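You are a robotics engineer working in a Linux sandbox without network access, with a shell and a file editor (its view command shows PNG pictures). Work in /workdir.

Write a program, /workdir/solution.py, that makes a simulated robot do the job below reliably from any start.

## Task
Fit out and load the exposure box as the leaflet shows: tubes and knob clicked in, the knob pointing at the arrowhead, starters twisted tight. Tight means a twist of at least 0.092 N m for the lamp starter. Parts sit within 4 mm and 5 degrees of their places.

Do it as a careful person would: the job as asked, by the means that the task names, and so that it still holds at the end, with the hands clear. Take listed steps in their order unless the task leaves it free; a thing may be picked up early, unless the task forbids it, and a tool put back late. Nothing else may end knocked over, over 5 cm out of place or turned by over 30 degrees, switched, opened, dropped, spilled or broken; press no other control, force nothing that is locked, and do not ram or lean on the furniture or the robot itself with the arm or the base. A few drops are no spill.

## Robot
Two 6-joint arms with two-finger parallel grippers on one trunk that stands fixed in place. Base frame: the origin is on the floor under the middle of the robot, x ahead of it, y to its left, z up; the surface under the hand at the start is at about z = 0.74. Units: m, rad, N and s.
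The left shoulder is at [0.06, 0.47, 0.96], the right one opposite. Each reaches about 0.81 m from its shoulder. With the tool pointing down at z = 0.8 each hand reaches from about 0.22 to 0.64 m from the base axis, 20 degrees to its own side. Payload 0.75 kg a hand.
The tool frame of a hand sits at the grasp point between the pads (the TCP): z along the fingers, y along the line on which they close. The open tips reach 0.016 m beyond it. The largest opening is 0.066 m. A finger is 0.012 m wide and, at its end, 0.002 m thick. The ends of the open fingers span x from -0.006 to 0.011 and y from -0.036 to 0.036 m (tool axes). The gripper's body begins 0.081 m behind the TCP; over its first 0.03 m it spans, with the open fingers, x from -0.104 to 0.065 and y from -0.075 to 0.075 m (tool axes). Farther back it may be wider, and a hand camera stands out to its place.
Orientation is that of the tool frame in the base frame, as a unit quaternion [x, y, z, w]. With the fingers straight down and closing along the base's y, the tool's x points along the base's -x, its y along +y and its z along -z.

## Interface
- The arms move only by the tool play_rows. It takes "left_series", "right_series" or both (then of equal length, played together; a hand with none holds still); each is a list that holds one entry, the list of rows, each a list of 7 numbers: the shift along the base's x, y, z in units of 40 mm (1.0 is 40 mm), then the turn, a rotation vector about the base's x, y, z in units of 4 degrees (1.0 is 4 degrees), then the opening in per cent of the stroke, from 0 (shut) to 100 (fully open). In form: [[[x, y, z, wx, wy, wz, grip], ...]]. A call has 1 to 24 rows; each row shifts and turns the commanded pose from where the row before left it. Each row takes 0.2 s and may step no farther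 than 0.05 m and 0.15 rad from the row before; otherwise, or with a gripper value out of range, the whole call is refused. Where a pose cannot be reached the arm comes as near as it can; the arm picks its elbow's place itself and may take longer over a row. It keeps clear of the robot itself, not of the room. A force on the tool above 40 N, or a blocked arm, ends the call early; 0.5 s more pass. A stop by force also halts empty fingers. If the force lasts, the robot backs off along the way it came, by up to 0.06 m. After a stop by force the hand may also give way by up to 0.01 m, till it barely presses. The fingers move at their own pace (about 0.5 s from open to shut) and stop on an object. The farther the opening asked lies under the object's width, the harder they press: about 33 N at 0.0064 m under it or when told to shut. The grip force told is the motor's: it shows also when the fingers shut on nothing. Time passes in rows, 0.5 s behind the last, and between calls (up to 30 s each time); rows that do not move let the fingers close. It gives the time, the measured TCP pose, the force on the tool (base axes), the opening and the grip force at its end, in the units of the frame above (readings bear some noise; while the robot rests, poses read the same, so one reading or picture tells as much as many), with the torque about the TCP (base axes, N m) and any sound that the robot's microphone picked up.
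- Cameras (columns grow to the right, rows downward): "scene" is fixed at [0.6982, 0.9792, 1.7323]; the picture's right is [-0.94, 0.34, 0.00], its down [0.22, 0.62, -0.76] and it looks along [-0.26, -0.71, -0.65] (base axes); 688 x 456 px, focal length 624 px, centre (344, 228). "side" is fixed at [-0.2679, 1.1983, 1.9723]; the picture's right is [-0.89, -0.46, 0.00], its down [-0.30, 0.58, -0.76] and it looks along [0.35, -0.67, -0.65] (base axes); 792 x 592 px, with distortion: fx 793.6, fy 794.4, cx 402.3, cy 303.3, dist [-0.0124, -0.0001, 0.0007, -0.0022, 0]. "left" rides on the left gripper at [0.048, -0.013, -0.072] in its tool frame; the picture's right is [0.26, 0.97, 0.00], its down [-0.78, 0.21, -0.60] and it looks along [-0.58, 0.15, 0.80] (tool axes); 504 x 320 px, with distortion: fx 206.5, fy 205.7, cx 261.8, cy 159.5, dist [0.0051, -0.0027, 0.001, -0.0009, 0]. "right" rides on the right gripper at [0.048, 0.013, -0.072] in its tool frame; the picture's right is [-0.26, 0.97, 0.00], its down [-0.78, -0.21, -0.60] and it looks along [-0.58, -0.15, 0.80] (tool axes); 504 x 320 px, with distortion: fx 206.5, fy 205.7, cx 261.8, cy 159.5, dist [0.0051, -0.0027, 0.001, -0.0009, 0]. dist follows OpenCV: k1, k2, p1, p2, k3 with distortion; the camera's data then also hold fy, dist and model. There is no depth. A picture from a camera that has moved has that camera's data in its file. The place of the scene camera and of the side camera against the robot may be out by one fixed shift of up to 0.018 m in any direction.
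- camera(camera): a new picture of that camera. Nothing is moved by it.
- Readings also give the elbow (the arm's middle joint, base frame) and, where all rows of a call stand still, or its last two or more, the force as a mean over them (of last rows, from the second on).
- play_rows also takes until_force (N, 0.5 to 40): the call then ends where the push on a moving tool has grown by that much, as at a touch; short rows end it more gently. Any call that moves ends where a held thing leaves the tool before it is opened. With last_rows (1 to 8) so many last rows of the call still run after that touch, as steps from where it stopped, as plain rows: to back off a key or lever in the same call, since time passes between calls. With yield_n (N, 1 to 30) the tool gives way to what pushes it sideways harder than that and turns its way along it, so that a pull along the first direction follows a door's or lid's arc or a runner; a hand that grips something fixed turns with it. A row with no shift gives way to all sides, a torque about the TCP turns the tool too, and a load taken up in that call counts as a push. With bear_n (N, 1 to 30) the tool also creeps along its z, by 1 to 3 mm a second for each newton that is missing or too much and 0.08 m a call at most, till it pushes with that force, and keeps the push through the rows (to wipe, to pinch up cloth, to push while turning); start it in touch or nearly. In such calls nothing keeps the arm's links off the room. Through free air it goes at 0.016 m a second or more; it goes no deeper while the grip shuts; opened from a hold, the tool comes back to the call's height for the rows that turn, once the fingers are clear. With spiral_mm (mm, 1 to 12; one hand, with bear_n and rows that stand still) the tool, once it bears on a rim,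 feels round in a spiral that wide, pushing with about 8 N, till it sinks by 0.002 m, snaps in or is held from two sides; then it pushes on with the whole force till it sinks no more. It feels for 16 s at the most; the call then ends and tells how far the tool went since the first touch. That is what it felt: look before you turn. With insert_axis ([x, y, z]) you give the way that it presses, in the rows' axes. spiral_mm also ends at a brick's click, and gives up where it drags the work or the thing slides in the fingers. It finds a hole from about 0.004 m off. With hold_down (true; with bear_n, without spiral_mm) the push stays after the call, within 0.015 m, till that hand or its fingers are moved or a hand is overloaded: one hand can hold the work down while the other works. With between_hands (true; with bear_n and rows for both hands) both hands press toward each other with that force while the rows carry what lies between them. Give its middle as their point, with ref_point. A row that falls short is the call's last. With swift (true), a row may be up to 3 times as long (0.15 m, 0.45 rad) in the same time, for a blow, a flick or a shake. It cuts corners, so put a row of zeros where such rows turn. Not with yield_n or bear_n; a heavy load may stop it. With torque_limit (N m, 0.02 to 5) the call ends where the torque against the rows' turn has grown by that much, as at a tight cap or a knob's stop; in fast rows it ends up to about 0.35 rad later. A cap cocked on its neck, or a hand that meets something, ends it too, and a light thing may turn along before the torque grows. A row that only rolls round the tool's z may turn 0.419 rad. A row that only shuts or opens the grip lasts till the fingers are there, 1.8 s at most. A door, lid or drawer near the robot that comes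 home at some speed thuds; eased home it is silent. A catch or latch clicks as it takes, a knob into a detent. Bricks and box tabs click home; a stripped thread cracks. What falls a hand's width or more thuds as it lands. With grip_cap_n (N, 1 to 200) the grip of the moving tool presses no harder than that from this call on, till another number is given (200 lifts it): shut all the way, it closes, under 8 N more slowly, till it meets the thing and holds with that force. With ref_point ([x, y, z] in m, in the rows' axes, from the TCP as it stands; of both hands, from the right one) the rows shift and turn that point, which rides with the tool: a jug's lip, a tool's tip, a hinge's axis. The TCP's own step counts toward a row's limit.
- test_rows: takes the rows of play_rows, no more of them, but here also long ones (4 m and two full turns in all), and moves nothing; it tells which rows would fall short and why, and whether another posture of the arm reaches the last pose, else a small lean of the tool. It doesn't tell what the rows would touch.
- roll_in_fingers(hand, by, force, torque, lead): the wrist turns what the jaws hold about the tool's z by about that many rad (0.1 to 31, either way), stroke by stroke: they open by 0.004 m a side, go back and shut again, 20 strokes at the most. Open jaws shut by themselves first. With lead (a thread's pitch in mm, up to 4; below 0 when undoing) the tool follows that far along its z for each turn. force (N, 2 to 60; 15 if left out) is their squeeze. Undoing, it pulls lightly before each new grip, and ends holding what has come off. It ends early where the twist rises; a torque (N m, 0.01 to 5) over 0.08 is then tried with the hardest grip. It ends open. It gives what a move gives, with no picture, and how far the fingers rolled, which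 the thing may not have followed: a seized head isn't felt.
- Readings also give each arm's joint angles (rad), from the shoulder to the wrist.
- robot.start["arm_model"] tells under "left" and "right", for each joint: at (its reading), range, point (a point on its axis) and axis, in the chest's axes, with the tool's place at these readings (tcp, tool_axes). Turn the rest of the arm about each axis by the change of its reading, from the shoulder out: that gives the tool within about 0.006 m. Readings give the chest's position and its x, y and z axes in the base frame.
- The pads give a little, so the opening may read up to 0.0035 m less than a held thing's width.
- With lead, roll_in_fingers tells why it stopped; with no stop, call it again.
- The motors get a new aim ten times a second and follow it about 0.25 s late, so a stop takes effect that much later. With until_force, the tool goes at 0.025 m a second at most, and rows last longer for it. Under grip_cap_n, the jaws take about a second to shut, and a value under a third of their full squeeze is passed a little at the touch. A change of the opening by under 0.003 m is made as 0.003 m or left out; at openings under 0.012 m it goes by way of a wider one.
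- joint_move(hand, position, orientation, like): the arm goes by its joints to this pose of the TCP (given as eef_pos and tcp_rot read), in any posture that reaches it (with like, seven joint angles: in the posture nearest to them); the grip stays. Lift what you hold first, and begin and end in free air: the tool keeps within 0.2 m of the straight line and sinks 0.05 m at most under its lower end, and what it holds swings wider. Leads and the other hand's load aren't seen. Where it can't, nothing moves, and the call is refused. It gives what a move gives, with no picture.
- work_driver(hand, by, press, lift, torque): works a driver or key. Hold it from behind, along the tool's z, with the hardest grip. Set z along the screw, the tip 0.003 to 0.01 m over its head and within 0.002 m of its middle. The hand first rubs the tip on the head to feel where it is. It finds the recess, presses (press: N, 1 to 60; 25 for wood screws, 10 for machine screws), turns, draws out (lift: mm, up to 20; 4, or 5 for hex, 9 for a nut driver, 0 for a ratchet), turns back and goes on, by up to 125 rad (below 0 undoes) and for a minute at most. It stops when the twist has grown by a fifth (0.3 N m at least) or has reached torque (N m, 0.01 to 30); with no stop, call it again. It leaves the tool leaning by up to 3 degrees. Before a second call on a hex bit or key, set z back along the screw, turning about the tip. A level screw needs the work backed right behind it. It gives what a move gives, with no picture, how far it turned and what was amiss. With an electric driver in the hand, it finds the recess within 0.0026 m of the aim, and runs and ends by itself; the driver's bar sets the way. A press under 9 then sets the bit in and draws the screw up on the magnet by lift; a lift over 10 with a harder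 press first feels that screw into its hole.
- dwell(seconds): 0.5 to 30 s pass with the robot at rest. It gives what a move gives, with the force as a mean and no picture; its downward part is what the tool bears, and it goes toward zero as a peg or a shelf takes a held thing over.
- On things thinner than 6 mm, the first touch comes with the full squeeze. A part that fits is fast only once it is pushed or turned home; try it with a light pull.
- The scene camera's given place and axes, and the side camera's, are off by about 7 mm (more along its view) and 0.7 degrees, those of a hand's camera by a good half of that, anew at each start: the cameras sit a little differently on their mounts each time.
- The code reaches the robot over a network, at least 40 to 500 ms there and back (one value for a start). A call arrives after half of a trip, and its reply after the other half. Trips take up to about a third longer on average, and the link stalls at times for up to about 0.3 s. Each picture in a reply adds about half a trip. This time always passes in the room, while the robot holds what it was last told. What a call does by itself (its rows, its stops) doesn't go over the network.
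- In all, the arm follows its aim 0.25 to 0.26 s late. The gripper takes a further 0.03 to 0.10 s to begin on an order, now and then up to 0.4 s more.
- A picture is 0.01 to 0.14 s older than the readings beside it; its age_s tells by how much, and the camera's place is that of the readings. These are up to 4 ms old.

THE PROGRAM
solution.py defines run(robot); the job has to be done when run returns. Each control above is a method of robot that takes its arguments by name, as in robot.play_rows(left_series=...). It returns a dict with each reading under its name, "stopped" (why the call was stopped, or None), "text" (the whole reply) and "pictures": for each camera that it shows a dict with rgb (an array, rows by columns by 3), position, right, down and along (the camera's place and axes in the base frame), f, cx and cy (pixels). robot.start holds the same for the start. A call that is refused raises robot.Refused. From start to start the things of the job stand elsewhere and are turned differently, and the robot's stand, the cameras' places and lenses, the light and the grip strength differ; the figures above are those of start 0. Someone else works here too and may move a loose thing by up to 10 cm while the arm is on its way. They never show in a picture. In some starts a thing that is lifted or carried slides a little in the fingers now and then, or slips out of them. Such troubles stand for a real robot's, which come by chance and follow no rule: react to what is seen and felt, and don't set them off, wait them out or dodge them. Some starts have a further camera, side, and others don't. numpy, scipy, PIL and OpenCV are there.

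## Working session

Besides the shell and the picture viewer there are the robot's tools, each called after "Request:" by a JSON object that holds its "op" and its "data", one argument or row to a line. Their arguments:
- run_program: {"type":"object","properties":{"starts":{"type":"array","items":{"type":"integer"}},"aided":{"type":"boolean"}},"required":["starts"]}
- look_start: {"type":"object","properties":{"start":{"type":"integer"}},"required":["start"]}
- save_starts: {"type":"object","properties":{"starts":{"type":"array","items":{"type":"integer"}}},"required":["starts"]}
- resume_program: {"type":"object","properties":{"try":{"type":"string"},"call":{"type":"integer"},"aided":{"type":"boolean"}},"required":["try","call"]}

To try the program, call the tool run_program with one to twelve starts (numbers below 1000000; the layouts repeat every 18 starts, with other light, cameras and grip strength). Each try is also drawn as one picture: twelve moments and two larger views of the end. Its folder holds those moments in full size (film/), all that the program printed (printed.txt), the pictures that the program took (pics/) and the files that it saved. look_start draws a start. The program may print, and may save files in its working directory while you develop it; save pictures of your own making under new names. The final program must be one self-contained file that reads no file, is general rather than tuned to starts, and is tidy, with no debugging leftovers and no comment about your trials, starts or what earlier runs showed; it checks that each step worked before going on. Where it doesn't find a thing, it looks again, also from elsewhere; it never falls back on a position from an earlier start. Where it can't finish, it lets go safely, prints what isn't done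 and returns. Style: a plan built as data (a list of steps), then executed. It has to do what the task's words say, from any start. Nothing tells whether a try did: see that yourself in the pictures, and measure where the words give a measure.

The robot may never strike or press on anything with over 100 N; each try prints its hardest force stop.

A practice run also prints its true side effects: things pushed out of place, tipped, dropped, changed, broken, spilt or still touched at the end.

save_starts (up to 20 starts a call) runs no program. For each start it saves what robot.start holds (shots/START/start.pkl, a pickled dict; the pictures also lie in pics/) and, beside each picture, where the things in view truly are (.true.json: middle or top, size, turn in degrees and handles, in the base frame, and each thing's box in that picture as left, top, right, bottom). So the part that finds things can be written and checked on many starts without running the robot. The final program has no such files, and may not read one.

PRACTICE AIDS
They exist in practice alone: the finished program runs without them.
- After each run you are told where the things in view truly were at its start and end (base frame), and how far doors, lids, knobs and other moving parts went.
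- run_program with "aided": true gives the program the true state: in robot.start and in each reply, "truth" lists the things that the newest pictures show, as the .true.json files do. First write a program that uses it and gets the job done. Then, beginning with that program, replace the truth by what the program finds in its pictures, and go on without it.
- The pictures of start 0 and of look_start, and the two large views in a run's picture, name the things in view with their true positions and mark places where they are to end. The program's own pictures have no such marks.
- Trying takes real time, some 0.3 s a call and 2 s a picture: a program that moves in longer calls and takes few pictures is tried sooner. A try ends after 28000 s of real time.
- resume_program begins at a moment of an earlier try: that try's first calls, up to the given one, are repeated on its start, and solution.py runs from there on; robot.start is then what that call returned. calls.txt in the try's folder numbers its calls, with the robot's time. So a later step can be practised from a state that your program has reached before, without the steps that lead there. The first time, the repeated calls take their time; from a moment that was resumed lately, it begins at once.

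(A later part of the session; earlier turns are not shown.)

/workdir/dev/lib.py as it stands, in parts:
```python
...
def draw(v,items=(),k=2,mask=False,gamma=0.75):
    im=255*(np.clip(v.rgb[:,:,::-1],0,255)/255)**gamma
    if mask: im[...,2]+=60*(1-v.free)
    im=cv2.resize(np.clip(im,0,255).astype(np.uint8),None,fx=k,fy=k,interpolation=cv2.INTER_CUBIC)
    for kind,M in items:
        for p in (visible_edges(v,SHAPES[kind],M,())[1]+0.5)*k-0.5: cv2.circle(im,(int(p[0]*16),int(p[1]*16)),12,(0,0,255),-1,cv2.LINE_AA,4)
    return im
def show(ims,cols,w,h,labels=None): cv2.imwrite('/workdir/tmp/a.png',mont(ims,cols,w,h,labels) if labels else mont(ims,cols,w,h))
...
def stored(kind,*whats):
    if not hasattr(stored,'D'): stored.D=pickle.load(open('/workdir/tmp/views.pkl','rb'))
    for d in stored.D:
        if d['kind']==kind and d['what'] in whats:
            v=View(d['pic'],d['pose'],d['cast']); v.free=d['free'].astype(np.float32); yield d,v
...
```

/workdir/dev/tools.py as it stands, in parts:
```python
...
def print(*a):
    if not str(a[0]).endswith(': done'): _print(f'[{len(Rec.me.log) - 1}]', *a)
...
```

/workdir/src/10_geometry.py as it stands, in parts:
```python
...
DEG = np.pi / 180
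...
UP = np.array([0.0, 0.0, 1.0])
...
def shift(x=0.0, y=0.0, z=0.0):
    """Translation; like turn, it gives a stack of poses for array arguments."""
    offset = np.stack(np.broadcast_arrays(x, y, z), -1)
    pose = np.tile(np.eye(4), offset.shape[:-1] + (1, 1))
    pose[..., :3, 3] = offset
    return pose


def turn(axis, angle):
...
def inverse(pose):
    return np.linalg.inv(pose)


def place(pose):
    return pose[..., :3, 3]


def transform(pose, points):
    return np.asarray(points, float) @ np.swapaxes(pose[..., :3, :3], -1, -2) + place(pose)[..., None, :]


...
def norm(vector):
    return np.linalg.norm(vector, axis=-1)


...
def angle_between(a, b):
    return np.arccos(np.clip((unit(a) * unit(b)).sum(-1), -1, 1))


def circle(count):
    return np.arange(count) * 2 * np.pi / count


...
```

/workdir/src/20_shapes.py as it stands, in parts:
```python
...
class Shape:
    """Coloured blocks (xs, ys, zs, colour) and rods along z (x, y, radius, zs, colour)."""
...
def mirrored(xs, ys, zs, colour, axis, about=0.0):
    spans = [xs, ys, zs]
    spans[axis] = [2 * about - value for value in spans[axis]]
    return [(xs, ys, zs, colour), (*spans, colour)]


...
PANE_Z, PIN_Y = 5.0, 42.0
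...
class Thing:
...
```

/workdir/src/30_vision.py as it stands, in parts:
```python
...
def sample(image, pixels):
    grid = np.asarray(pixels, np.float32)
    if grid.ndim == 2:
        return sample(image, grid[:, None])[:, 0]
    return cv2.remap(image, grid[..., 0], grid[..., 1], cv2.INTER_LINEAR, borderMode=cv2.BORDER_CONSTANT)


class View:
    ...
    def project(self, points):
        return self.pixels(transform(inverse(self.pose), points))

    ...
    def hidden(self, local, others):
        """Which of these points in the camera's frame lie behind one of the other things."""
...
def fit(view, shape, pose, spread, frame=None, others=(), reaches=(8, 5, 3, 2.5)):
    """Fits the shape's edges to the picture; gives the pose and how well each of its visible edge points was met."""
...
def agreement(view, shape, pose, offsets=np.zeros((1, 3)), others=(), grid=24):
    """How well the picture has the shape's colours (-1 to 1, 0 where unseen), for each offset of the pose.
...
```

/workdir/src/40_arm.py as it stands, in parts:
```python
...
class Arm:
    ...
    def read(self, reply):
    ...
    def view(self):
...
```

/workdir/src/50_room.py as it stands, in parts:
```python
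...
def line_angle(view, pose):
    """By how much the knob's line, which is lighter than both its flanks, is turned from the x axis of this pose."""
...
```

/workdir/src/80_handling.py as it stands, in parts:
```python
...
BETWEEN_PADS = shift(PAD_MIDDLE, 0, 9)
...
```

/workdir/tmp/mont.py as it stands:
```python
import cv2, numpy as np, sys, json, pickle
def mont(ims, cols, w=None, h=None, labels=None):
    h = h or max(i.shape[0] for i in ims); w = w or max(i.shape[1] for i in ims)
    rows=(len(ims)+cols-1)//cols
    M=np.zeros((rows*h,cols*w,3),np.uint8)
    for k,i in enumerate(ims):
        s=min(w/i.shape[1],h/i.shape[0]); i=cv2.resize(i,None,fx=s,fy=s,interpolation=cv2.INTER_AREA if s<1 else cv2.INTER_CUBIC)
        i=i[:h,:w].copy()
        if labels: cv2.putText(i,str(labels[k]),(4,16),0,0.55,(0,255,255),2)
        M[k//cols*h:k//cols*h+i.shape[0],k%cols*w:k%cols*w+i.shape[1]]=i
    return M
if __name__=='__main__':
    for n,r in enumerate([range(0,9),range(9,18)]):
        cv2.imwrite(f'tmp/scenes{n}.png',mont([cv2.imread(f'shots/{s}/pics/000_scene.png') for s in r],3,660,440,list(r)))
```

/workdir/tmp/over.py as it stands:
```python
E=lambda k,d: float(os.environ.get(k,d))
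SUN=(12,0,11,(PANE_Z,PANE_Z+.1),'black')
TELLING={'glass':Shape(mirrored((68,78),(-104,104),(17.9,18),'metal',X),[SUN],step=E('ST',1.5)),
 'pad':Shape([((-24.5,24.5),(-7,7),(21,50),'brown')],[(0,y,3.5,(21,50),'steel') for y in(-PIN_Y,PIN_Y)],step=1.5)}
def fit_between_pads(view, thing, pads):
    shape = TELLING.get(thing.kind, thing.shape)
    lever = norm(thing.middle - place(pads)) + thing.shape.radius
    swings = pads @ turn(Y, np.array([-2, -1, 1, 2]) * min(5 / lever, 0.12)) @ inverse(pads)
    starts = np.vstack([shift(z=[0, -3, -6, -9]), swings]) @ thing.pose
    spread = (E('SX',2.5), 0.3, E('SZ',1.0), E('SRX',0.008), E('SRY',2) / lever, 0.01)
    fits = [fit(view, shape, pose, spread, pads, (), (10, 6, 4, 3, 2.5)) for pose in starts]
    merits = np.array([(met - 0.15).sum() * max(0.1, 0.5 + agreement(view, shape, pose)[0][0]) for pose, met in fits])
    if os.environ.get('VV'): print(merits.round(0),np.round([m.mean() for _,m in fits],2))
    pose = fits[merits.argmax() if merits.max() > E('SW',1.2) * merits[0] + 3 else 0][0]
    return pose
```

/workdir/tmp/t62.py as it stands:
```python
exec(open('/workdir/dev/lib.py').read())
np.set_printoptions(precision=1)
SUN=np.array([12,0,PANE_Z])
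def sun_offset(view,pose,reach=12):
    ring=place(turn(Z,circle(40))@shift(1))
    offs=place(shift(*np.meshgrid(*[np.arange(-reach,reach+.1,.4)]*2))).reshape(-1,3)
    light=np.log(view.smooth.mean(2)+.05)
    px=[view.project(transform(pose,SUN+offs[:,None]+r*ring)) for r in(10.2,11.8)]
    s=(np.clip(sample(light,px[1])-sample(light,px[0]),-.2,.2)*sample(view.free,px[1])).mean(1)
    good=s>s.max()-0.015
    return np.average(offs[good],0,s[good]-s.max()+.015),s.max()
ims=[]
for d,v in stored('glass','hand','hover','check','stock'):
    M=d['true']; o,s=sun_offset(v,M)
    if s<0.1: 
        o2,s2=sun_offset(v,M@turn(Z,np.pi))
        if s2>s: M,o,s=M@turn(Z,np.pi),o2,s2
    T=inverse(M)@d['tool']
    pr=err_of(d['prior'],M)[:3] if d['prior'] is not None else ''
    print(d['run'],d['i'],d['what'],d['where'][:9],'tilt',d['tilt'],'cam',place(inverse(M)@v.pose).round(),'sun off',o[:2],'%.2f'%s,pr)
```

```bash
cd /workdir && time V=1 python tmp/t63.py glass,screen,pad 1 2>&1 | tail -80
```

```text
    018_start30 404 lower_into swing [ 3.1  0.9 -2.   1.2]
    018_start30 412 lower_into side5 [ 8.   1.3 -3.1  1.9]
    018_start30 412 lower_into swing [ 3.3  1.3 -1.6  1.1]
    018_start34 464 lower_into down4 [ 1.5  0.8 -5.1 -0.7]
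    018_start34 464 lower_into side5 [ 4.4  1.2 -2.9 -0.8]
    020_start38 395 lower_into down4 [ 0.5  1.7 -3.  -0.9]
    020_start38 395 lower_into down8 [-0.9  1.3 -6.  -0.7]
    020_start49 443 lower_into side5 [-8.4 -0.7  1.2 -1.5]
    020_start49 449 lower_into down8 [-2.7 -1.3 -4.3 -0.8]
    020_start49 449 lower_into side5 [-8.9 -1.1  2.5  2.3]
    020_start49 590 lower_into side5 [ 5.9 -0.8 -2.  -0.7]
    020_start49 600 lower_into none [ 0.4  0.  -2.5  0.2]
    020_start49 600 lower_into down4 [ 1.6 -0.8 -5.6  0.3]
    020_start49 600 lower_into down8 [ 0.9 -1.4 -7.8  0.2]
    020_start49 600 lower_into side5 [ 5.6 -0.1 -3.5  0.2]
    020_start53 317 lower_into none [-0.8  0.7 -7.4 -2.7]
    020_start53 317 lower_into down4 [-1.   1.2 -4.8 -2.7]
    020_start53 317 lower_into down8 [-0.8  0.7 -7.5 -2.7]
    020_start53 317 lower_into side5 [-5.2  1.3 -0.8 -3. ]
    020_start53 322 lower_into none [-0.8  1.2 -7.7 -1.7]
    020_start53 322 lower_into down4 [-0.5  1.8 -5.4 -1.5]
    020_start53 322 lower_into down8 [-1.   1.2 -7.6 -1.7]
glass 17
   none   med [-0.2  0.7 -1.4 -0.5] sd [0.8 0.7 2.9 0.9] max [2.  1.5 7.7 2.7] bad 3
   down4  med [ 0.2  0.4 -3.  -0.6] sd [0.9 0.8 2.6 1. ] max [2.1 1.8 6.  2.7] bad 8
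   down8  med [-0.1 -0.1 -6.  -0.6] sd [1.4 0.9 3.4 1.1] max [3.7 1.4 8.7 2.7] bad 11
   side5  med [ 0.7  0.9 -2.   0.2] sd [4.9 1.  2.2 1.4] max [8.9 1.7 5.5 3. ] bad 11
   swing  med [ 0.1  0.9 -1.5  1.1] sd [1.3 0.9 1.7 1.1] max [3.3 1.6 4.4 1.8] bad 3
   prior  med [-0.5  0.4 -1.2  0. ] sd [1.6 1.  2.8 0. ] max [3.9 1.5 8.2 0. ] bad 4
    017_start3 359 lower_into side5 [-3.6 -0.  -2.4  0.3]
    017_start3 359 lower_into swing [ 0.5 -0.1 -2.6  0.1]
    017_start8 386 lower_into down4 [-3.2  0.7 -0.6  0.6]
    017_start8 386 lower_into down8 [-2.7  0.6 -1.   0.5]
    017_start8 386 lower_into side5 [ 3.2  0.4 -1.5  0.4]
    017_start8 386 lower_into swing [-3.4  0.4 -1.6  0.3]
    018_start30 434 lower_into side5 [ 5.5 -0.1  0.1  0.2]
    018_start34 484 lower_into side5 [ 5.2  0.1 -0.3  0.4]
    020_start49 735 lower_into side5 [-3.3  0.   0.2  0.6]
screen 8
   none   med [-0.8 -0.  -0.   0.3] sd [0.9 0.4 1.  0.1] max [2.1 0.7 2.5 0.4] bad 0
   down4  med [ 0.1 -0.1 -0.4  0.3] sd [1.2 0.4 1.  0.2] max [3.2 0.7 2.1 0.7] bad 1
   down8  med [-0.4 -0.  -0.1  0.4] sd [1.1 0.4 0.9 0.2] max [2.7 0.8 2.3 0.5] bad 1
   side5  med [ 1.7  0.  -0.1  0.4] sd [3.2 0.3 0.9 0.1] max [5.5 0.7 2.4 0.6] bad 5
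   swing  med [-0.3  0.  -0.1  0.4] sd [1.4 0.3 1.  0.5] max [3.4 0.6 2.6 1.8] bad 1
   prior  med [-0.1  0.1  0.3  0. ] sd [1.  0.4 1.4 0. ] max [1.9 0.7 3.4 0. ] bad 0
    017_start3 378 set_down down4 [-0.3  0.5 -2.9 -0.1]
    017_start3 378 set_down down8 [-0.3  0.5 -3.3 -0.3]
    017_start3 378 set_down side5 [ 6.2  0.4 -0.3  5. ]
    017_start3 394 lower_into down4 [ 0.   0.2 -3.1  0.5]
    017_start3 394 lower_into side5 [ 4.4  0.3 -0.8  0.6]
    017_start8 404 lower_into none [2.7 0.1 0.3 3.2]
    017_start8 404 lower_into down4 [ 3.9  0.2 -4.   1.4]
    017_start8 404 lower_into down8 [ -1.4   0.2 -10.3   6.4]
    017_start8 404 lower_into side5 [ 3.   0.1 -0.8  2.7]
    017_start8 404 lower_into swing [2.7 0.2 0.4 3.5]
    017_start8 416 lower_into down4 [ 3.4 -0.2 -3.1  1.2]
    017_start8 416 lower_into down8 [ 4.  -0.2 -7.7 -0.1]
    018_start24 580 lower_into side5 [ 4.3  0.  -1.1  0.3]
    018_start30 450 set_down down4 [ 0.4 -0.2 -4.3 -0.2]
    018_start30 450 set_down down8 [ 0.8 -0.1 -2.7 -0.2]
    018_start30 450 set_down side5 [ 7.7 -0.2 -1.4  5. ]
    018_start30 465 lower_into down4 [-0.3  0.2 -2.8  0.2]
    020_start38 436 set_down down4 [-0.2  1.4 -2.6 -0.6]
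    020_start38 436 set_down side5 [6.5 1.2 0.5 2. ]
    020_start38 451 lower_into side5 [-1.2  0.1  2.7 -0.3]
    020_start38 456 lower_into side5 [ 7.2  0.1 -0.2  8.1]
    020_start38 596 lower_into side5 [3.8 0.8 0.5 0.2]
    020_start38 602 lower_into side5 [ 4.7  0.3 -0.3  0.1]
    020_start38 747 lower_into down4 [-0.8 -0.  -3.5  0.7]
    020_start49 754 set_down side5 [ 5.6 -0.3 -0.2  4.9]
    020_start49 769 lower_into side5 [-5.8  0.3  0.1  0.4]
    020_start53 464 lower_into side5 [ 4.5 -0.4  0.2  0.2]
    020_start53 490 lower_into side5 [ 3.6  0.  -3.6 -1.7]
pad 19
   none   med [-0.4  0.1  0.2  0.4] sd [1.  0.5 0.8 1.1] max [2.7 1.3 2.3 3.2] bad 1
   down4  med [-0.2 -0.  -2.3  0.2] sd [1.3 0.5 1.6 0.7] max [3.9 1.4 4.3 1.7] bad 3
   down8  med [-0.4  0.  -1.   0.2] sd [1.1 0.5 2.9 1.6] max [ 4.   1.3 10.3  6.4] bad 2
   side5  med [ 3.8  0.1 -0.2  0.6] sd [3.5 0.5 1.2 2.5] max [7.7 1.2 3.6 8.1] bad 13
   swing  med [0.2 0.1 0.2 1.1] sd [1.1 0.5 0.8 1.6] max [2.7 1.3 2.3 3.7] bad 1
   prior  med [-0.2  0.1  0.4  0. ] sd [0.7 0.5 1.  0. ] max [1.7 1.4 3.1 0. ] bad 0
real	0m25.542s
user	0m25.491s
sys	0m0.320s
```

```bash
cd /workdir && python tmp/t62.py; cat tmp/t61.py; cat tmp/t42.py; python tmp/t42.py 2>&1 | tail -40
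```

```text
017_start0 356 hover carry_out tilt 0 cam [-53. -22. 138.] sun off [-1.2  1.6] 0.14 
017_start0 363 hover carry_out tilt 0 cam [-83.  47. 134.] sun off [-0.7 -1. ] 0.20 
017_start0 372 hover carry_out tilt 0 cam [-60. -32. 137.] sun off [0.5 1.5] 0.18 
017_start0 380 hover carry_out tilt 0 cam [-90.  43. 134.] sun off [ 0.4 -0. ] 0.20 
017_start0 387 hover carry_out tilt 0 cam [ 55.  45. 139.] sun off [-2.  -1.5] 0.19 
017_start3 332 hover carry_out tilt 0 cam [ 59.  42. 142.] sun off [-0.3 -0.9] 0.20 
017_start3 340 hand lower_int tilt 1 cam [61. 43. 95.] sun off [-2.8 -2.8] 0.14 [-1.3 -0.1  3.1]
017_start3 347 check carry_out tilt 0 cam [ 63.  46. 145.] sun off [-1.   0.1] 0.19 
017_start8 361 hover carry_out tilt 0 cam [-81.  38. 141.] sun off [ 1.6 -1.5] 0.20 
017_start8 369 hand lower_int tilt 1 cam [-85.  39.  93.] sun off [ 3.2 -0.9] 0.20 [ 1.  -0.8  1.7]
017_start8 377 check carry_out tilt 0 cam [-85.  41. 147.] sun off [ 1.3 -0.4] 0.20 
018_start18 480 hover carry_out tilt 0 cam [ 98. -34. 153.] sun off [6.6 5. ] 0.15 
018_start24 511 hover carry_out tilt 0 cam [-88.  -8. 161.] sun off [-0.1  1.1] 0.07 
018_start24 520 hand lower_int tilt 2 cam [-81.  -6. 112.] sun off [0.4 1.1] 0.20 [1.2 0.1 2.1]
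018_start24 527 hand lower_int tilt 1 cam [-86.  -9. 107.] sun off [0.1 0.6] 0.20 [1.2 0.  1.5]
018_start24 535 check carry_out tilt 0 cam [-87. -12. 161.] sun off [-0.2  5.1] 0.04 
018_start29 434 hover carry_out tilt 0 cam [ 59.  54. 132.] sun off [-2.2 -2.4] 0.20 
018_start29 442 hand lower_int tilt 1 cam [57. 59. 83.] sun off [-1.2 -1.2] 0.20 [-0.6 -0.7  1.1]
018_start29 448 hand lower_int tilt 1 cam [62. 62. 78.] sun off [ 0.3 -0.2] 0.20 [-0.2 -0.2  1.4]
018_start29 454 hand lower_int tilt 2 cam [63. 64. 74.] sun off [ 0.1 -1.8] 0.20 [ 0.1 -2.   1.9]
018_start29 519 hover carry_out tilt 0 cam [ 57.  56. 140.] sun off [-0.7 -1.5] 0.20 
018_start29 521 hover carry_out tilt 0 cam [ 57.  66. 135.] sun off [-0.6 -1.5] 0.20 
018_start29 523 hover carry_out tilt 0 cam [ 57.  55. 136.] sun off [-1.5 -2.3] 0.20 
018_start29 530 hand lower_int tilt 1 cam [57. 59. 82.] sun off [-0.2 -0.6] 0.20 [-0.3  0.1  2.9]
018_start29 536 hand lower_int tilt 1 cam [61. 60. 78.] sun off [-0.4 -1.3] 0.20 [-0.6 -0.8  3.8]
018_start29 547 hand lower_int tilt 2 cam [61. 62. 75.] sun off [-0.5 -1. ] 0.20 [-1.1 -1.2  3.4]
018_start29 623 hover carry_out tilt 0 cam [ 54.  56. 142.] sun off [-0.9 -1.9] 0.20 
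018_start29 625 hover carry_out tilt 0 cam [ 54.  69. 138.] sun off [-1.9 -2.2] 0.20 
018_start29 627 hover carry_out tilt 0 cam [ 56.  72. 143.] sun off [-0.5 -2.2] 0.20 
018_start29 635 hover carry_out tilt 0 cam [ 83.  -9. 162.] sun off [-0.1 -1.5] 0.20 
018_start29 640 hover carry_out tilt 0 cam [ 59.  56. 128.] sun off [-0.8 -2.4] 0.20 
018_start29 647 hand lower_int tilt 1 cam [57. 59. 82.] sun off [-0.5 -1.2] 0.20 [-0.5 -0.6  1.9]
018_start29 652 hand lower_int tilt 1 cam [62. 61. 78.] sun off [ 0.2 -0.8] 0.19 [-0.1 -0.3  3. ]
018_start29 657 hand lower_int tilt 2 cam [61. 64. 76.] sun off [-0.3 -0.2] 0.20 [-0.8 -0.1  3.1]
018_start29 727 hover carry_out tilt 0 cam [ 53.  57. 141.] sun off [-1.2 -1.7] 0.20 
018_start29 734 hand lower_int tilt 0 cam [58. 60. 91.] sun off [-0.2 -0.4] 0.20 [-0.3  0.5 12.6]
018_start29 745 hand lower_int tilt 1 cam [56. 59. 89.] sun off [0.7 0.1] 0.20 [-0.1 -0.6  9.7]
018_start29 756 hand lower_int tilt 3 cam [54. 59. 92.] sun off [ 0.  -0.1] 0.20 [-1.1 -0.6 11.7]
018_start30 397 hover carry_out tilt 0 cam [-84.  44. 150.] sun off [-0.  0.] 0.20 
018_start30 404 hand lower_int tilt 1 cam [-87.  49.  99.] sun off [-0.5  0.3] 0.20 [0.4 1.5 0.7]
018_start30 412 hand lower_int tilt 1 cam [-90.  51.  96.] sun off [0.2 0.1] 0.20 [0.9 1.6 0.9]
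018_start30 424 check carry_out tilt 0 cam [-88.  51. 152.] sun off [-0.5  1. ] 0.20 
018_start34 456 hover carry_out tilt 0 cam [-83.  44. 146.] sun off [0.9 1. ] 0.20 
018_start34 464 hand lower_int tilt 1 cam [-85.  44.  95.] sun off [ 0.6 -0.2] 0.20 [0.8 0.4 1.4]
018_start34 473 check carry_out tilt 0 cam [-86.  45. 150.] sun off [-0.5  0.3] 0.20 
020_start38 386 hover carry_out tilt 0 cam [-92.  28. 157.] sun off [-0.8  1.2] 0.20 
020_start38 395 hand lower_int tilt 1 cam [-86.  31. 105.] sun off [-0.1  1.6] 0.20 [ 1.4 -0.9 -1.5]
020_start38 405 check misfit tilt 0 cam [  1.   1. 221.] sun off [0.1 1.4] 0.20 
020_start49 435 hover carry_out tilt 0 cam [ 59.  41. 147.] sun off [-1.6 -2.6] 0.20 
020_start49 443 hand lower_int tilt 2 cam [59. 39. 94.] sun off [-1.1 -0.9] 0.18 [-1.1 -3.7 -1.8]
020_start49 449 hand lower_int tilt 2 cam [58. 46. 90.] sun off [-0.9 -0.3] 0.20 [-1.1 -4.1 -2.7]
020_start49 454 hand lower_int tilt 2 cam [60. 49. 87.] sun off [-0.3 -0.1] 0.20 [-0.9 -4.5 -2.8]
020_start49 578 stock take_stoc tilt 0 cam [ 64. 446. 328.] sun off [-1.7 -2.8] 0.20 
020_start49 580 stock take_stoc tilt 0 cam [ -2.  -2. 241.] sun off [-0.2 -0.7] 0.20 
020_start49 582 hover carry_out tilt 0 cam [ 58.  46. 141.] sun off [-1.  -2.5] 0.20 
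020_start49 590 hand lower_int tilt 1 cam [59. 44. 93.] sun off [-1.   0.2] 0.19 [-1.3  0.8  0.3]
020_start49 600 hand lower_int tilt 2 cam [60. 47. 93.] sun off [-1.  -0.7] 0.19 [-0.7  0.1  2. ]
020_start49 611 hand lower_int tilt 2 cam [58. 47. 93.] sun off [-0.7 -0.3] 0.20 [-0.6 -0.5  1.4]
020_start49 696 stock take_stoc tilt 0 cam [ 83. 446. 330.] sun off [-1.8 -2.6] 0.19 
020_start49 698 stock take_stoc tilt 0 cam [ -3.  -4. 243.] sun off [-1.1 -1.5] 0.20 
020_start49 700 hover carry_out tilt 0 cam [ 59.  38. 145.] sun off [-2.  -2.9] 0.20 
020_start49 708 hand lower_int tilt 1 cam [59. 41. 94.] sun off [-1.4 -0.5] 0.18 [-1.1 -1.1 -0.4]
020_start49 724 check misfit tilt 0 cam [  1.   3. 223.] sun off [-0.6 -0.8] 0.20 
020_start53 308 hover carry_out tilt 0 cam [-90.  45. 146.] sun off [0.1 0.5] 0.20 
020_start53 317 hand lower_int tilt 3 cam [-86.  43. 103.] sun off [-1.6 -0. ] 0.20 [ 0.9 -1.2  7.9]
020_start53 322 hand lower_int tilt 2 cam [-86.  43. 103.] sun off [ 0.7 -0.8] 0.20 [ 1.4 -1.5  8.2]
020_start53 328 hand lower_int tilt 2 cam [-86.  43. 103.] sun off [-1.7  0.5] 0.20 [ 0.8 -0.9  7.5]
020_start53 428 check misfit tilt 0 cam [ -1.  -1. 225.] sun off [ 0.2 -0.5] 0.20 
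exec(open('/workdir/dev/lib.py').read())
np.set_printoptions(precision=1)
for d,v in stored('glass','hover'):
    b=[M for k,M,f in d['things'] if k=='glass']; a=[M for k,M,f in d['after'] or [] if k=='glass']
    if not b: continue
    P,s,seen=refine(v,'glass',b[0],[])
    print(d['run'],d['i'],'before',err_of(b[0],d['true'])[[0,1,2,5]],'after',a and err_of(a[0],d['true'])[[0,1,2,5]],'now',err_of(P,d['true'])[[0,1,2,5]],'%.2f %.2f'%(s,seen))
exec(open('/workdir/dev/lib.py').read())
from collections import Counter
for run in sys.argv[1:]:
    log=load(run); c=Counter(t['step'] for n,kw,r,t in log[1:] if n=='camera' and 'lower_into' in t['stack'])
    print(run,' '.join(f'{k[:2]}{k[-1] if k[-1].isdigit() else ""}:{v}' for k,v in c.items()),'| pops',[(i,t['step']) for i,(n,kw,r,t) in enumerate(log) if 'pop' in r['text']], Counter(l for e in log for l in e[2]['text'].split('\n') if l.startswith('heard')))
```

```bash
cd /workdir && cat > tmp/over.py <<'E'
E=lambda k,d: float(os.environ.get(k,d))
SUN=(12,0,11,(PANE_Z,PANE_Z+.1),'black')
TELLING={'glass':Shape(mirrored((68,78),(-104,104),(17.9,18),'metal',X),[SUN],step=E('ST',1.5)),
 'pad':Shape([((-24.5,24.5),(-7,7),(21,50),'brown')],[(0,y,3.5,(21,50),'steel') for y in(-PIN_Y,PIN_Y)],step=1.5)}
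def by_the_sun(view, poses):
    """Of these poses of the glass, the one whose dark sun lies on the picture's; None if that is hidden."""
    inner, outer = (view.project(transform(poses, place(shift(12, 0, PANE_Z) @ turn(Z, circle(40)) @ shift(radius))))
                    for radius in (10.2, 11.8))
    light = np.log(view.smooth.mean(2) + 0.05)
    scores = (np.clip(sample(light, outer) - sample(light, inner), -0.2, 0.2) * sample(view.free, outer)).mean(1)
    if scores.max() < 0.12:
        return None
    good = poses[scores > scores.max() - 0.01]
    return good[norm(place(good) - place(good).mean(0)).argmin()]
def fit_between_pads(view, thing, pads):
    shape, pose = TELLING.get(thing.kind, thing.shape), thing.pose
    lever = norm(thing.middle - place(pads)) + thing.shape.radius
    spread = (E('SX',2.5), 0.3, E('SZ',1.0), E('SRX',0.008), E('SRY',2) / lever, 0.01)
    if thing.kind == 'glass':
        slides = pose @ shift(0, *np.meshgrid(np.arange(-9, 9, 0.4), np.arange(-16, 10, 0.4))).reshape(-1, 4, 4)
        if (found := by_the_sun(view, slides)) is not None:
            if E('NOFIT',0): return found
            return fit(view, shape, found, (E('GX',1),.3,E('GZ',1),E('GRX',.008),E('GRY',.008),.005), pads, (), (4,3,2.5))[0]
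    swings = pads @ turn(Y, np.array([-2, -1, 1, 2]) * min(5 / lever, 0.12)) @ inverse(pads)
    starts = np.vstack([shift(z=[0, -3, -6, -9]), shift(*np.outer(pads[:3,X],[-5,5])), swings]) @ pose
    fits = [fit(view, shape, pose, spread, pads, (), (10, 6, 4, 3, 2.5)) for pose in starts]
    merits = np.array([(met - 0.15).sum() * max(0.1, 0.5 + agreement(view, shape, pose)[0][0]) for pose, met in fits])
    if os.environ.get('VV'): print(merits.round(0),np.round([m.mean() for _,m in fits],2))
    pose = fits[merits.argmax() if merits.max() > E('SW',1.25) * merits[0] + 3 else 0][0]
    return pose @ turn(Z, line_angle(view, pose)) if thing.kind == 'knob' else pose
E
NOFIT=1 V=1 python tmp/t63.py glass 1 2>&1 | tail -30;  python tmp/t63.py glass 1; GZ=2 GRX=0.02 python tmp/t63.py glass 1;  GZ=3 GRX=0.03 python tmp/t63.py glass 1
```

```text
    017_start3 340 lower_into none [-1.1 -1.3 -3.1 -0.8]
    017_start3 340 lower_into down4 [-1.  -1.3 -3.1 -0.8]
    017_start3 340 lower_into down8 [-1.  -1.3 -3.1 -0.8]
    017_start3 340 lower_into side5 [-1.3 -1.3 -3.1 -0.8]
    017_start3 340 lower_into swing [-0.9 -1.3 -3.1  1.4]
    020_start49 449 lower_into swing [-0.7 -1.1  0.3  4.5]
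    020_start53 317 lower_into none [-1.   0.9  2.5 -2.8]
glass 17
   none   med [-0.4  0.4  0.3 -0.7] sd [0.5 1.  1.4 1.3] max [1.1 1.5 3.1 2.8] bad 0
   down4  med [-0.3  0.4  0.3 -0.7] sd [0.6 1.1 1.4 1.3] max [1.  1.5 3.1 2.8] bad 0
   down8  med [-0.5  0.4  0.5 -0.7] sd [0.5 1.1 1.4 1.3] max [1.  1.6 3.1 2.8] bad 0
   side5  med [-0.4  0.4  0.1 -0.7] sd [0.6 1.  1.4 1.3] max [1.3 1.4 3.1 2.8] bad 0
   swing  med [-0.3  0.4  0.3  1.4] sd [0.6 1.  1.4 1.3] max [1.2 1.4 3.1 4.5] bad 0
   prior  med [-0.5  0.4 -1.2  0. ] sd [1.6 1.  2.8 0. ] max [3.9 1.5 8.2 0. ] bad 4
glass 17
   none   med [-0.4  0.1  0.1 -0.7] sd [0.5 0.8 1.7 1.2] max [0.9 1.4 4.4 2.8] bad 1
   down4  med [-0.4  0.1  0.1 -0.7] sd [0.5 0.8 1.7 1.2] max [0.9 1.4 4.4 2.8] bad 1
   down8  med [-0.4  0.1  0.1 -0.7] sd [0.6 0.9 1.8 1.2] max [1.  1.7 4.4 2.8] bad 1
   side5  med [-0.3  0.1  0.  -0.7] sd [0.5 0.8 1.7 1.2] max [0.9 1.4 4.4 2.8] bad 1
   swing  med [-0.2  0.1 -0.1  1.2] sd [0.5 0.8 1.7 1.3] max [1.1 1.5 4.  4.4] bad 1
   prior  med [-0.5  0.4 -1.2  0. ] sd [1.6 1.  2.8 0. ] max [3.9 1.5 8.2 0. ] bad 4
glass 17
   none   med [-0.4  0.  -0.2 -0.4] sd [0.5 0.7 1.7 1.2] max [0.9 1.3 4.4 2.7] bad 1
   down4  med [-0.4  0.  -0.2 -0.4] sd [0.6 0.7 1.8 1.2] max [1.  1.3 4.4 2.7] bad 1
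   down8  med [-0.2  0.  -0.2 -0.4] sd [0.6 0.8 1.8 1.2] max [1.  1.7 4.4 2.7] bad 1
   side5  med [-0.3  0.  -0.2 -0.4] sd [0.5 0.7 1.7 1.2] max [0.9 1.3 4.4 2.7] bad 1
   swing  med [-0.1  0.1 -0.1  1.3] sd [0.5 0.7 1.7 1.2] max [1.1 1.5 4.4 4.4] bad 1
   prior  med [-0.5  0.4 -1.2  0. ] sd [1.6 1.  2.8 0. ] max [3.9 1.5 8.2 0. ] bad 4
glass 17
   none   med [-0.3 -0.  -0.3 -0.1] sd [0.6 0.6 1.7 1.1] max [1.1 1.1 4.4 2.6] bad 1
   down4  med [-0.4 -0.  -0.3 -0. ] sd [0.6 0.6 1.7 1. ] max [1.1 1.1 4.4 2.5] bad 1
   down8  med [-0.2 -0.  -0.3 -0.1] sd [0.6 0.7 1.8 1.1] max [1.1 1.7 4.4 2.5] bad 1
   side5  med [-0.3  0.  -0.3 -0.1] sd [0.6 0.6 1.7 1.1] max [1.4 1.1 4.4 2.6] bad 1
   swing  med [-0.   0.3 -0.2  1.2] sd [0.5 0.7 1.6 1.2] max [1.1 1.5 4.3 4.4] bad 1
   prior  med [-0.5  0.4 -1.2  0. ] sd [1.6 1.  2.8 0. ] max [3.9 1.5 8.2 0. ] bad 4
```

```bash
cd /workdir && GZ=2 GRX=0.025 GRY=0.02 GX=1.5 V=1 python tmp/t63.py glass 1 | tail -22; V=1 python tmp/t63.py screen,pad,weight,knob 1 2>&1 | grep -v "^    0" ; V=1 python tmp/t63.py tube,starter 1 2>&1 | grep -v "side5 \[\|down. \[\|swing \["
```

```text
    017_start3 340 lower_into none [-0.4 -0.5 -4.4 -0.4]
    017_start3 340 lower_into down4 [-0.4 -0.5 -4.4 -0.4]
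    017_start3 340 lower_into down8 [-0.4 -0.5 -4.4 -0.4]
    017_start3 340 lower_into side5 [-0.4 -0.5 -4.4 -0.4]
    017_start3 340 lower_into swing [-0.5 -0.5 -4.4  0.5]
    017_start8 369 lower_into none [ 0.1  0.8 -2.6  0.8]
    017_start8 369 lower_into down4 [ 0.1  0.8 -2.6  0.8]
    017_start8 369 lower_into down8 [ 0.1  0.8 -2.6  0.8]
    017_start8 369 lower_into side5 [ 0.1  0.8 -2.6  0.8]
    018_start24 527 lower_into down8 [-0.8  1.7  2.8  1.3]
glass 17
   none   med [-0.3  0.1 -0.  -0.2] sd [0.5 0.6 1.7 1. ] max [1.  1.3 4.4 2.7] bad 1
   down4  med [-0.3  0.  -0.1 -0.4] sd [0.6 0.7 1.8 1.1] max [1.1 1.3 4.4 2.7] bad 1
   down8  med [-0.2  0.  -0.  -0.3] sd [0.6 0.7 1.8 1.1] max [1.2 1.7 4.4 2.7] bad 1
   side5  med [-0.3  0.1 -0.1 -0.2] sd [0.5 0.6 1.7 1.1] max [1.  1.3 4.4 2.7] bad 1
   swing  med [-0.1  0.3 -0.1  1. ] sd [0.5 0.7 1.7 1.1] max [1.  1.5 4.4 4. ] bad 1
   prior  med [-0.5  0.4 -1.2  0. ] sd [1.6 1.  2.8 0. ] max [3.9 1.5 8.2 0. ] bad 4
screen 8
   none   med [-0.5 -0.  -0.2  0.3] sd [1.  0.3 0.9 0.1] max [2.1 0.7 2.5 0.4] bad 0
   down4  med [ 0.1 -0.1 -0.4  0.3] sd [1.2 0.4 1.  0.2] max [3.2 0.7 2.1 0.7] bad 1
   down8  med [-0.4 -0.  -0.1  0.4] sd [1.1 0.4 0.9 0.2] max [2.7 0.8 2.3 0.5] bad 1
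   side5  med [ 1.7  0.  -0.1  0.4] sd [3.2 0.3 0.9 0.1] max [5.5 0.7 2.4 0.6] bad 5
   swing  med [-0.2  0.   0.   0.5] sd [1.1 0.3 1.  0.9] max [1.7 0.6 2.6 2.7] bad 0
   prior  med [-0.1  0.1  0.3  0. ] sd [1.  0.4 1.4 0. ] max [1.9 0.7 3.4 0. ] bad 0
pad 19
   none   med [-0.4  0.1  0.2  0.4] sd [1.  0.5 0.8 1.1] max [2.7 1.3 2.3 3.2] bad 1
   down4  med [-0.2 -0.  -2.3  0.2] sd [1.3 0.5 1.6 0.7] max [3.9 1.4 4.3 1.7] bad 3
   down8  med [-0.4  0.  -1.   0.2] sd [1.1 0.5 2.9 1.6] max [ 4.   1.3 10.3  6.4] bad 2
   side5  med [-0.5  0.1  0.1  0.2] sd [1.1 0.5 0.8 1. ] max [3.  1.2 2.3 2.7] bad 1
   swing  med [0.2 0.1 0.2 1.1] sd [1.1 0.5 0.8 1.6] max [2.7 1.3 2.3 3.7] bad 1
   prior  med [-0.2  0.1  0.4  0. ] sd [0.7 0.5 1.  0. ] max [1.7 1.4 3.1 0. ] bad 0
weight 27
   none   med [ 0.2 -0.  -0.3 -0. ] sd [0.7 0.4 1.2 0.4] max [1.7 1.  3.1 0.9] bad 0
   down4  med [ 0.2 -0.1 -0.5  0.1] sd [0.8 0.4 1.3 0.4] max [1.7 1.  3.1 1. ] bad 0
   down8  med [ 0.2 -0.1 -0.3 -0.1] sd [0.7 0.4 1.2 0.4] max [1.7 1.  3.1 0.6] bad 0
   side5  med [ 0.2 -0.  -0.3 -0. ] sd [0.7 0.4 1.2 0.4] max [1.7 1.  3.1 1. ] bad 0
   swing  med [ 0.1 -0.  -0.3  0.1] sd [0.8 0.4 1.2 1.8] max [1.9 1.  3.  6.2] bad 2
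   prior  med [ 0.2  0.1 -0.4  0. ] sd [1.4 0.4 1.  0. ] max [3.2 0.8 3.2 0. ] bad 4
knob 17
   none   med [-1.  -0.3 -0.  -0.2] sd [0.8 0.4 0.9 0.7] max [2.2 1.2 2.3 1.3] bad 0
   down4  med [ 0.4 -0.2 -2.2  1.5] sd [0.8 0.4 1.  2.3] max [2.2 1.  3.9 5.5] bad 1
   down8  med [-0.5 -0.2 -0.8  0.1] sd [0.7 0.4 1.  1. ] max [1.3 1.1 3.1 2. ] bad 0
   side5  med [-1.  -0.4  0.1  0.1] sd [0.9 0.4 1.  1.8] max [2.6 1.4 2.3 5.6] bad 2
   swing  med [-0.9 -0.3 -0.4  2.7] sd [0.9 0.4 0.9 2.8] max [2.2 1.2 2.6 7.7] bad 3
   prior  med [-1.2 -0.1  0.7  0. ] sd [1.  0.4 0.9 0. ] max [2.7 0.9 1.6 0. ] bad 1
    017_start3 82 set_down none [-2.6 -0.5 -1.   1.2]
    017_start8 120 lower_into none [ 0.4 -0.2 -2.7  0.2]
    017_start8 162 set_down none [-0.1 -0.7 -2.7  0.1]
    018_start20 92 set_down none [ 6.7 -1.9 13.3  1.1]
    018_start20 172 set_down none [ 9.7 -1.3 10.5  0.7]
    018_start29 182 set_down none [-2.8  0.3  1.   0.1]
    018_start30 98 lower_into none [-0.8 -0.4  2.7  1.7]
    020_start38 84 set_down none [-3.1 -0.1  1.2  0.3]
tube 26
   none   med [-1.  -0.1 -0.   0.6] sd [2.7 0.6 3.5 0.5] max [ 9.7  1.9 13.3  1.9] bad 5
   down4  med [-0.2  0.  -1.   0.5] sd [2.5 0.6 2.6 0.4] max [9.6 1.9 9.8 1.3] bad 3
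   down8  med [-1.1 -0.1 -0.1  0.5] sd [2.8 0.6 2.  1.6] max [8.3 1.7 7.4 8.5] bad 8
   side5  med [ 0.1 -0.1 -0.2  0.8] sd [3.9 0.6 3.3 0.8] max [14.3  1.8 12.4  4. ] bad 6
   swing  med [-1.6 -0.1  0.   0.9] sd [3.2 0.6 3.1 1.3] max [ 8.7  1.9 12.4  6.1] bad 9
   prior  med [-1.1  0.1  0.5  0. ] sd [2.8 0.7 1.6 0. ] max [9.7 1.9 4.  0. ] bad 6
    017_start3 224 set_down none [-2.9  1.7 -0.7  1. ]
    017_start8 250 set_down none [-4.  -0.2 -0.7  1.3]
    018_start24 210 set_down none [ 1.   0.6  0.  11.6]
    020_start49 372 set_down none [ 1.5 -1.3  1.1 11.3]
starter 46
   none   med [-0.6 -0.2  0.   0.7] sd [1.1 0.7 1.1 2.5] max [ 4.   1.8  2.3 11.6] bad 4
   down4  med [-0.3 -0.2 -1.2  0.8] sd [1.3 0.7 1.7 1.4] max [4.1 2.1 4.6 4.7] bad 10
   down8  med [-0.5 -0.2 -0.5  0.6] sd [1.1 0.7 1.5 1.2] max [2.9 1.8 3.2 3.4] bad 4
   side5  med [-0.7 -0.2 -0.   0.5] sd [1.1 0.7 1.1 1.8] max [4.4 1.8 3.5 9.8] bad 4
   swing  med [-0.5 -0.2  0.2  0.8] sd [1.6 0.7 1.2 4.9] max [ 4.7  1.8  2.5 14.6] bad 13
   prior  med [-0.4 -0.1  0.6  0. ] sd [1.5 0.7 1.1 0. ] max [6.1 2.  3.1 0. ] bad 4
```

```bash
cd /workdir && cat > tmp/t64.py <<'E'
exec(open('/workdir/dev/lib.py').read()); exec(open('/workdir/tmp/over.py').read())
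ims=[]
for k,ids in (('tube',[('018_start20',92),('018_start20',172)]),('starter',[('018_start24',210),('020_start49',372)])):
  for d,v in stored(k,'hand'):
    if (d['run'],d['i']) in ids:
        pads=d['tool']@BETWEEN_PADS; P=fit_between_pads(v,Thing(k,d['prior']),pads)
        print(d['run'],d['i'],'prior',place(inverse(d['tool'])@d['prior']),'true',place(inverse(d['tool'])@d['true']),'fit',place(inverse(d['tool'])@P),'tool tilt',angle_between(d['tool'][:3,2],-UP)/DEG, d['tilt'])
        ims+=[draw(v,[(k,M)],2) for M in (d['prior'],d['true'],P)]
show(ims,3,660,420)
E
VV=1 python tmp/t64.py
```

```text
[ 6.  6. 24. 28.  2. -7. -7. -1. -8. -3.] [0.22 0.21 0.41 0.45 0.17 0.06 0.07 0.14 0.06 0.11]
018_start20 92 prior [ 4.31  0.   10.67] true [-3.21  1.94  6.69] fit [ 3.51  0.06 19.95] tool tilt 1.1434331053868552 1
[-1. -9. 30. 29.  4. -8. -7. -3. -8. -3.] [0.14 0.06 0.47 0.46 0.19 0.06 0.08 0.12 0.06 0.11]
018_start20 172 prior [ 3.25 -0.    9.88] true [-6.47  1.81  6.41] fit [ 3.18  0.51 16.89] tool tilt 1.1517756412872628 1
[ 78.  71.  66.  67.  79.  -4.  54.  78.  83. 102.] [0.62 0.59 0.56 0.54 0.63 0.12 0.51 0.63 0.65 0.63]
018_start24 210 prior [ 4.17 -0.   13.99] true [ 4.76 -0.56 14.02] fit [ 5.78  0.   14.04] tool tilt 24.51278307304915 90
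[ 8. 15.  6. -0.  9. -6. -2. 11. 17. 23.] [0.22 0.28 0.2  0.15 0.23 0.08 0.14 0.24 0.41 0.74]
020_start49 372 prior [-5.34  0.   16.66] true [-5.54  1.22 16.94] fit [-3.99 -0.09 18.09] tool tilt 45.6310606324589 3
```

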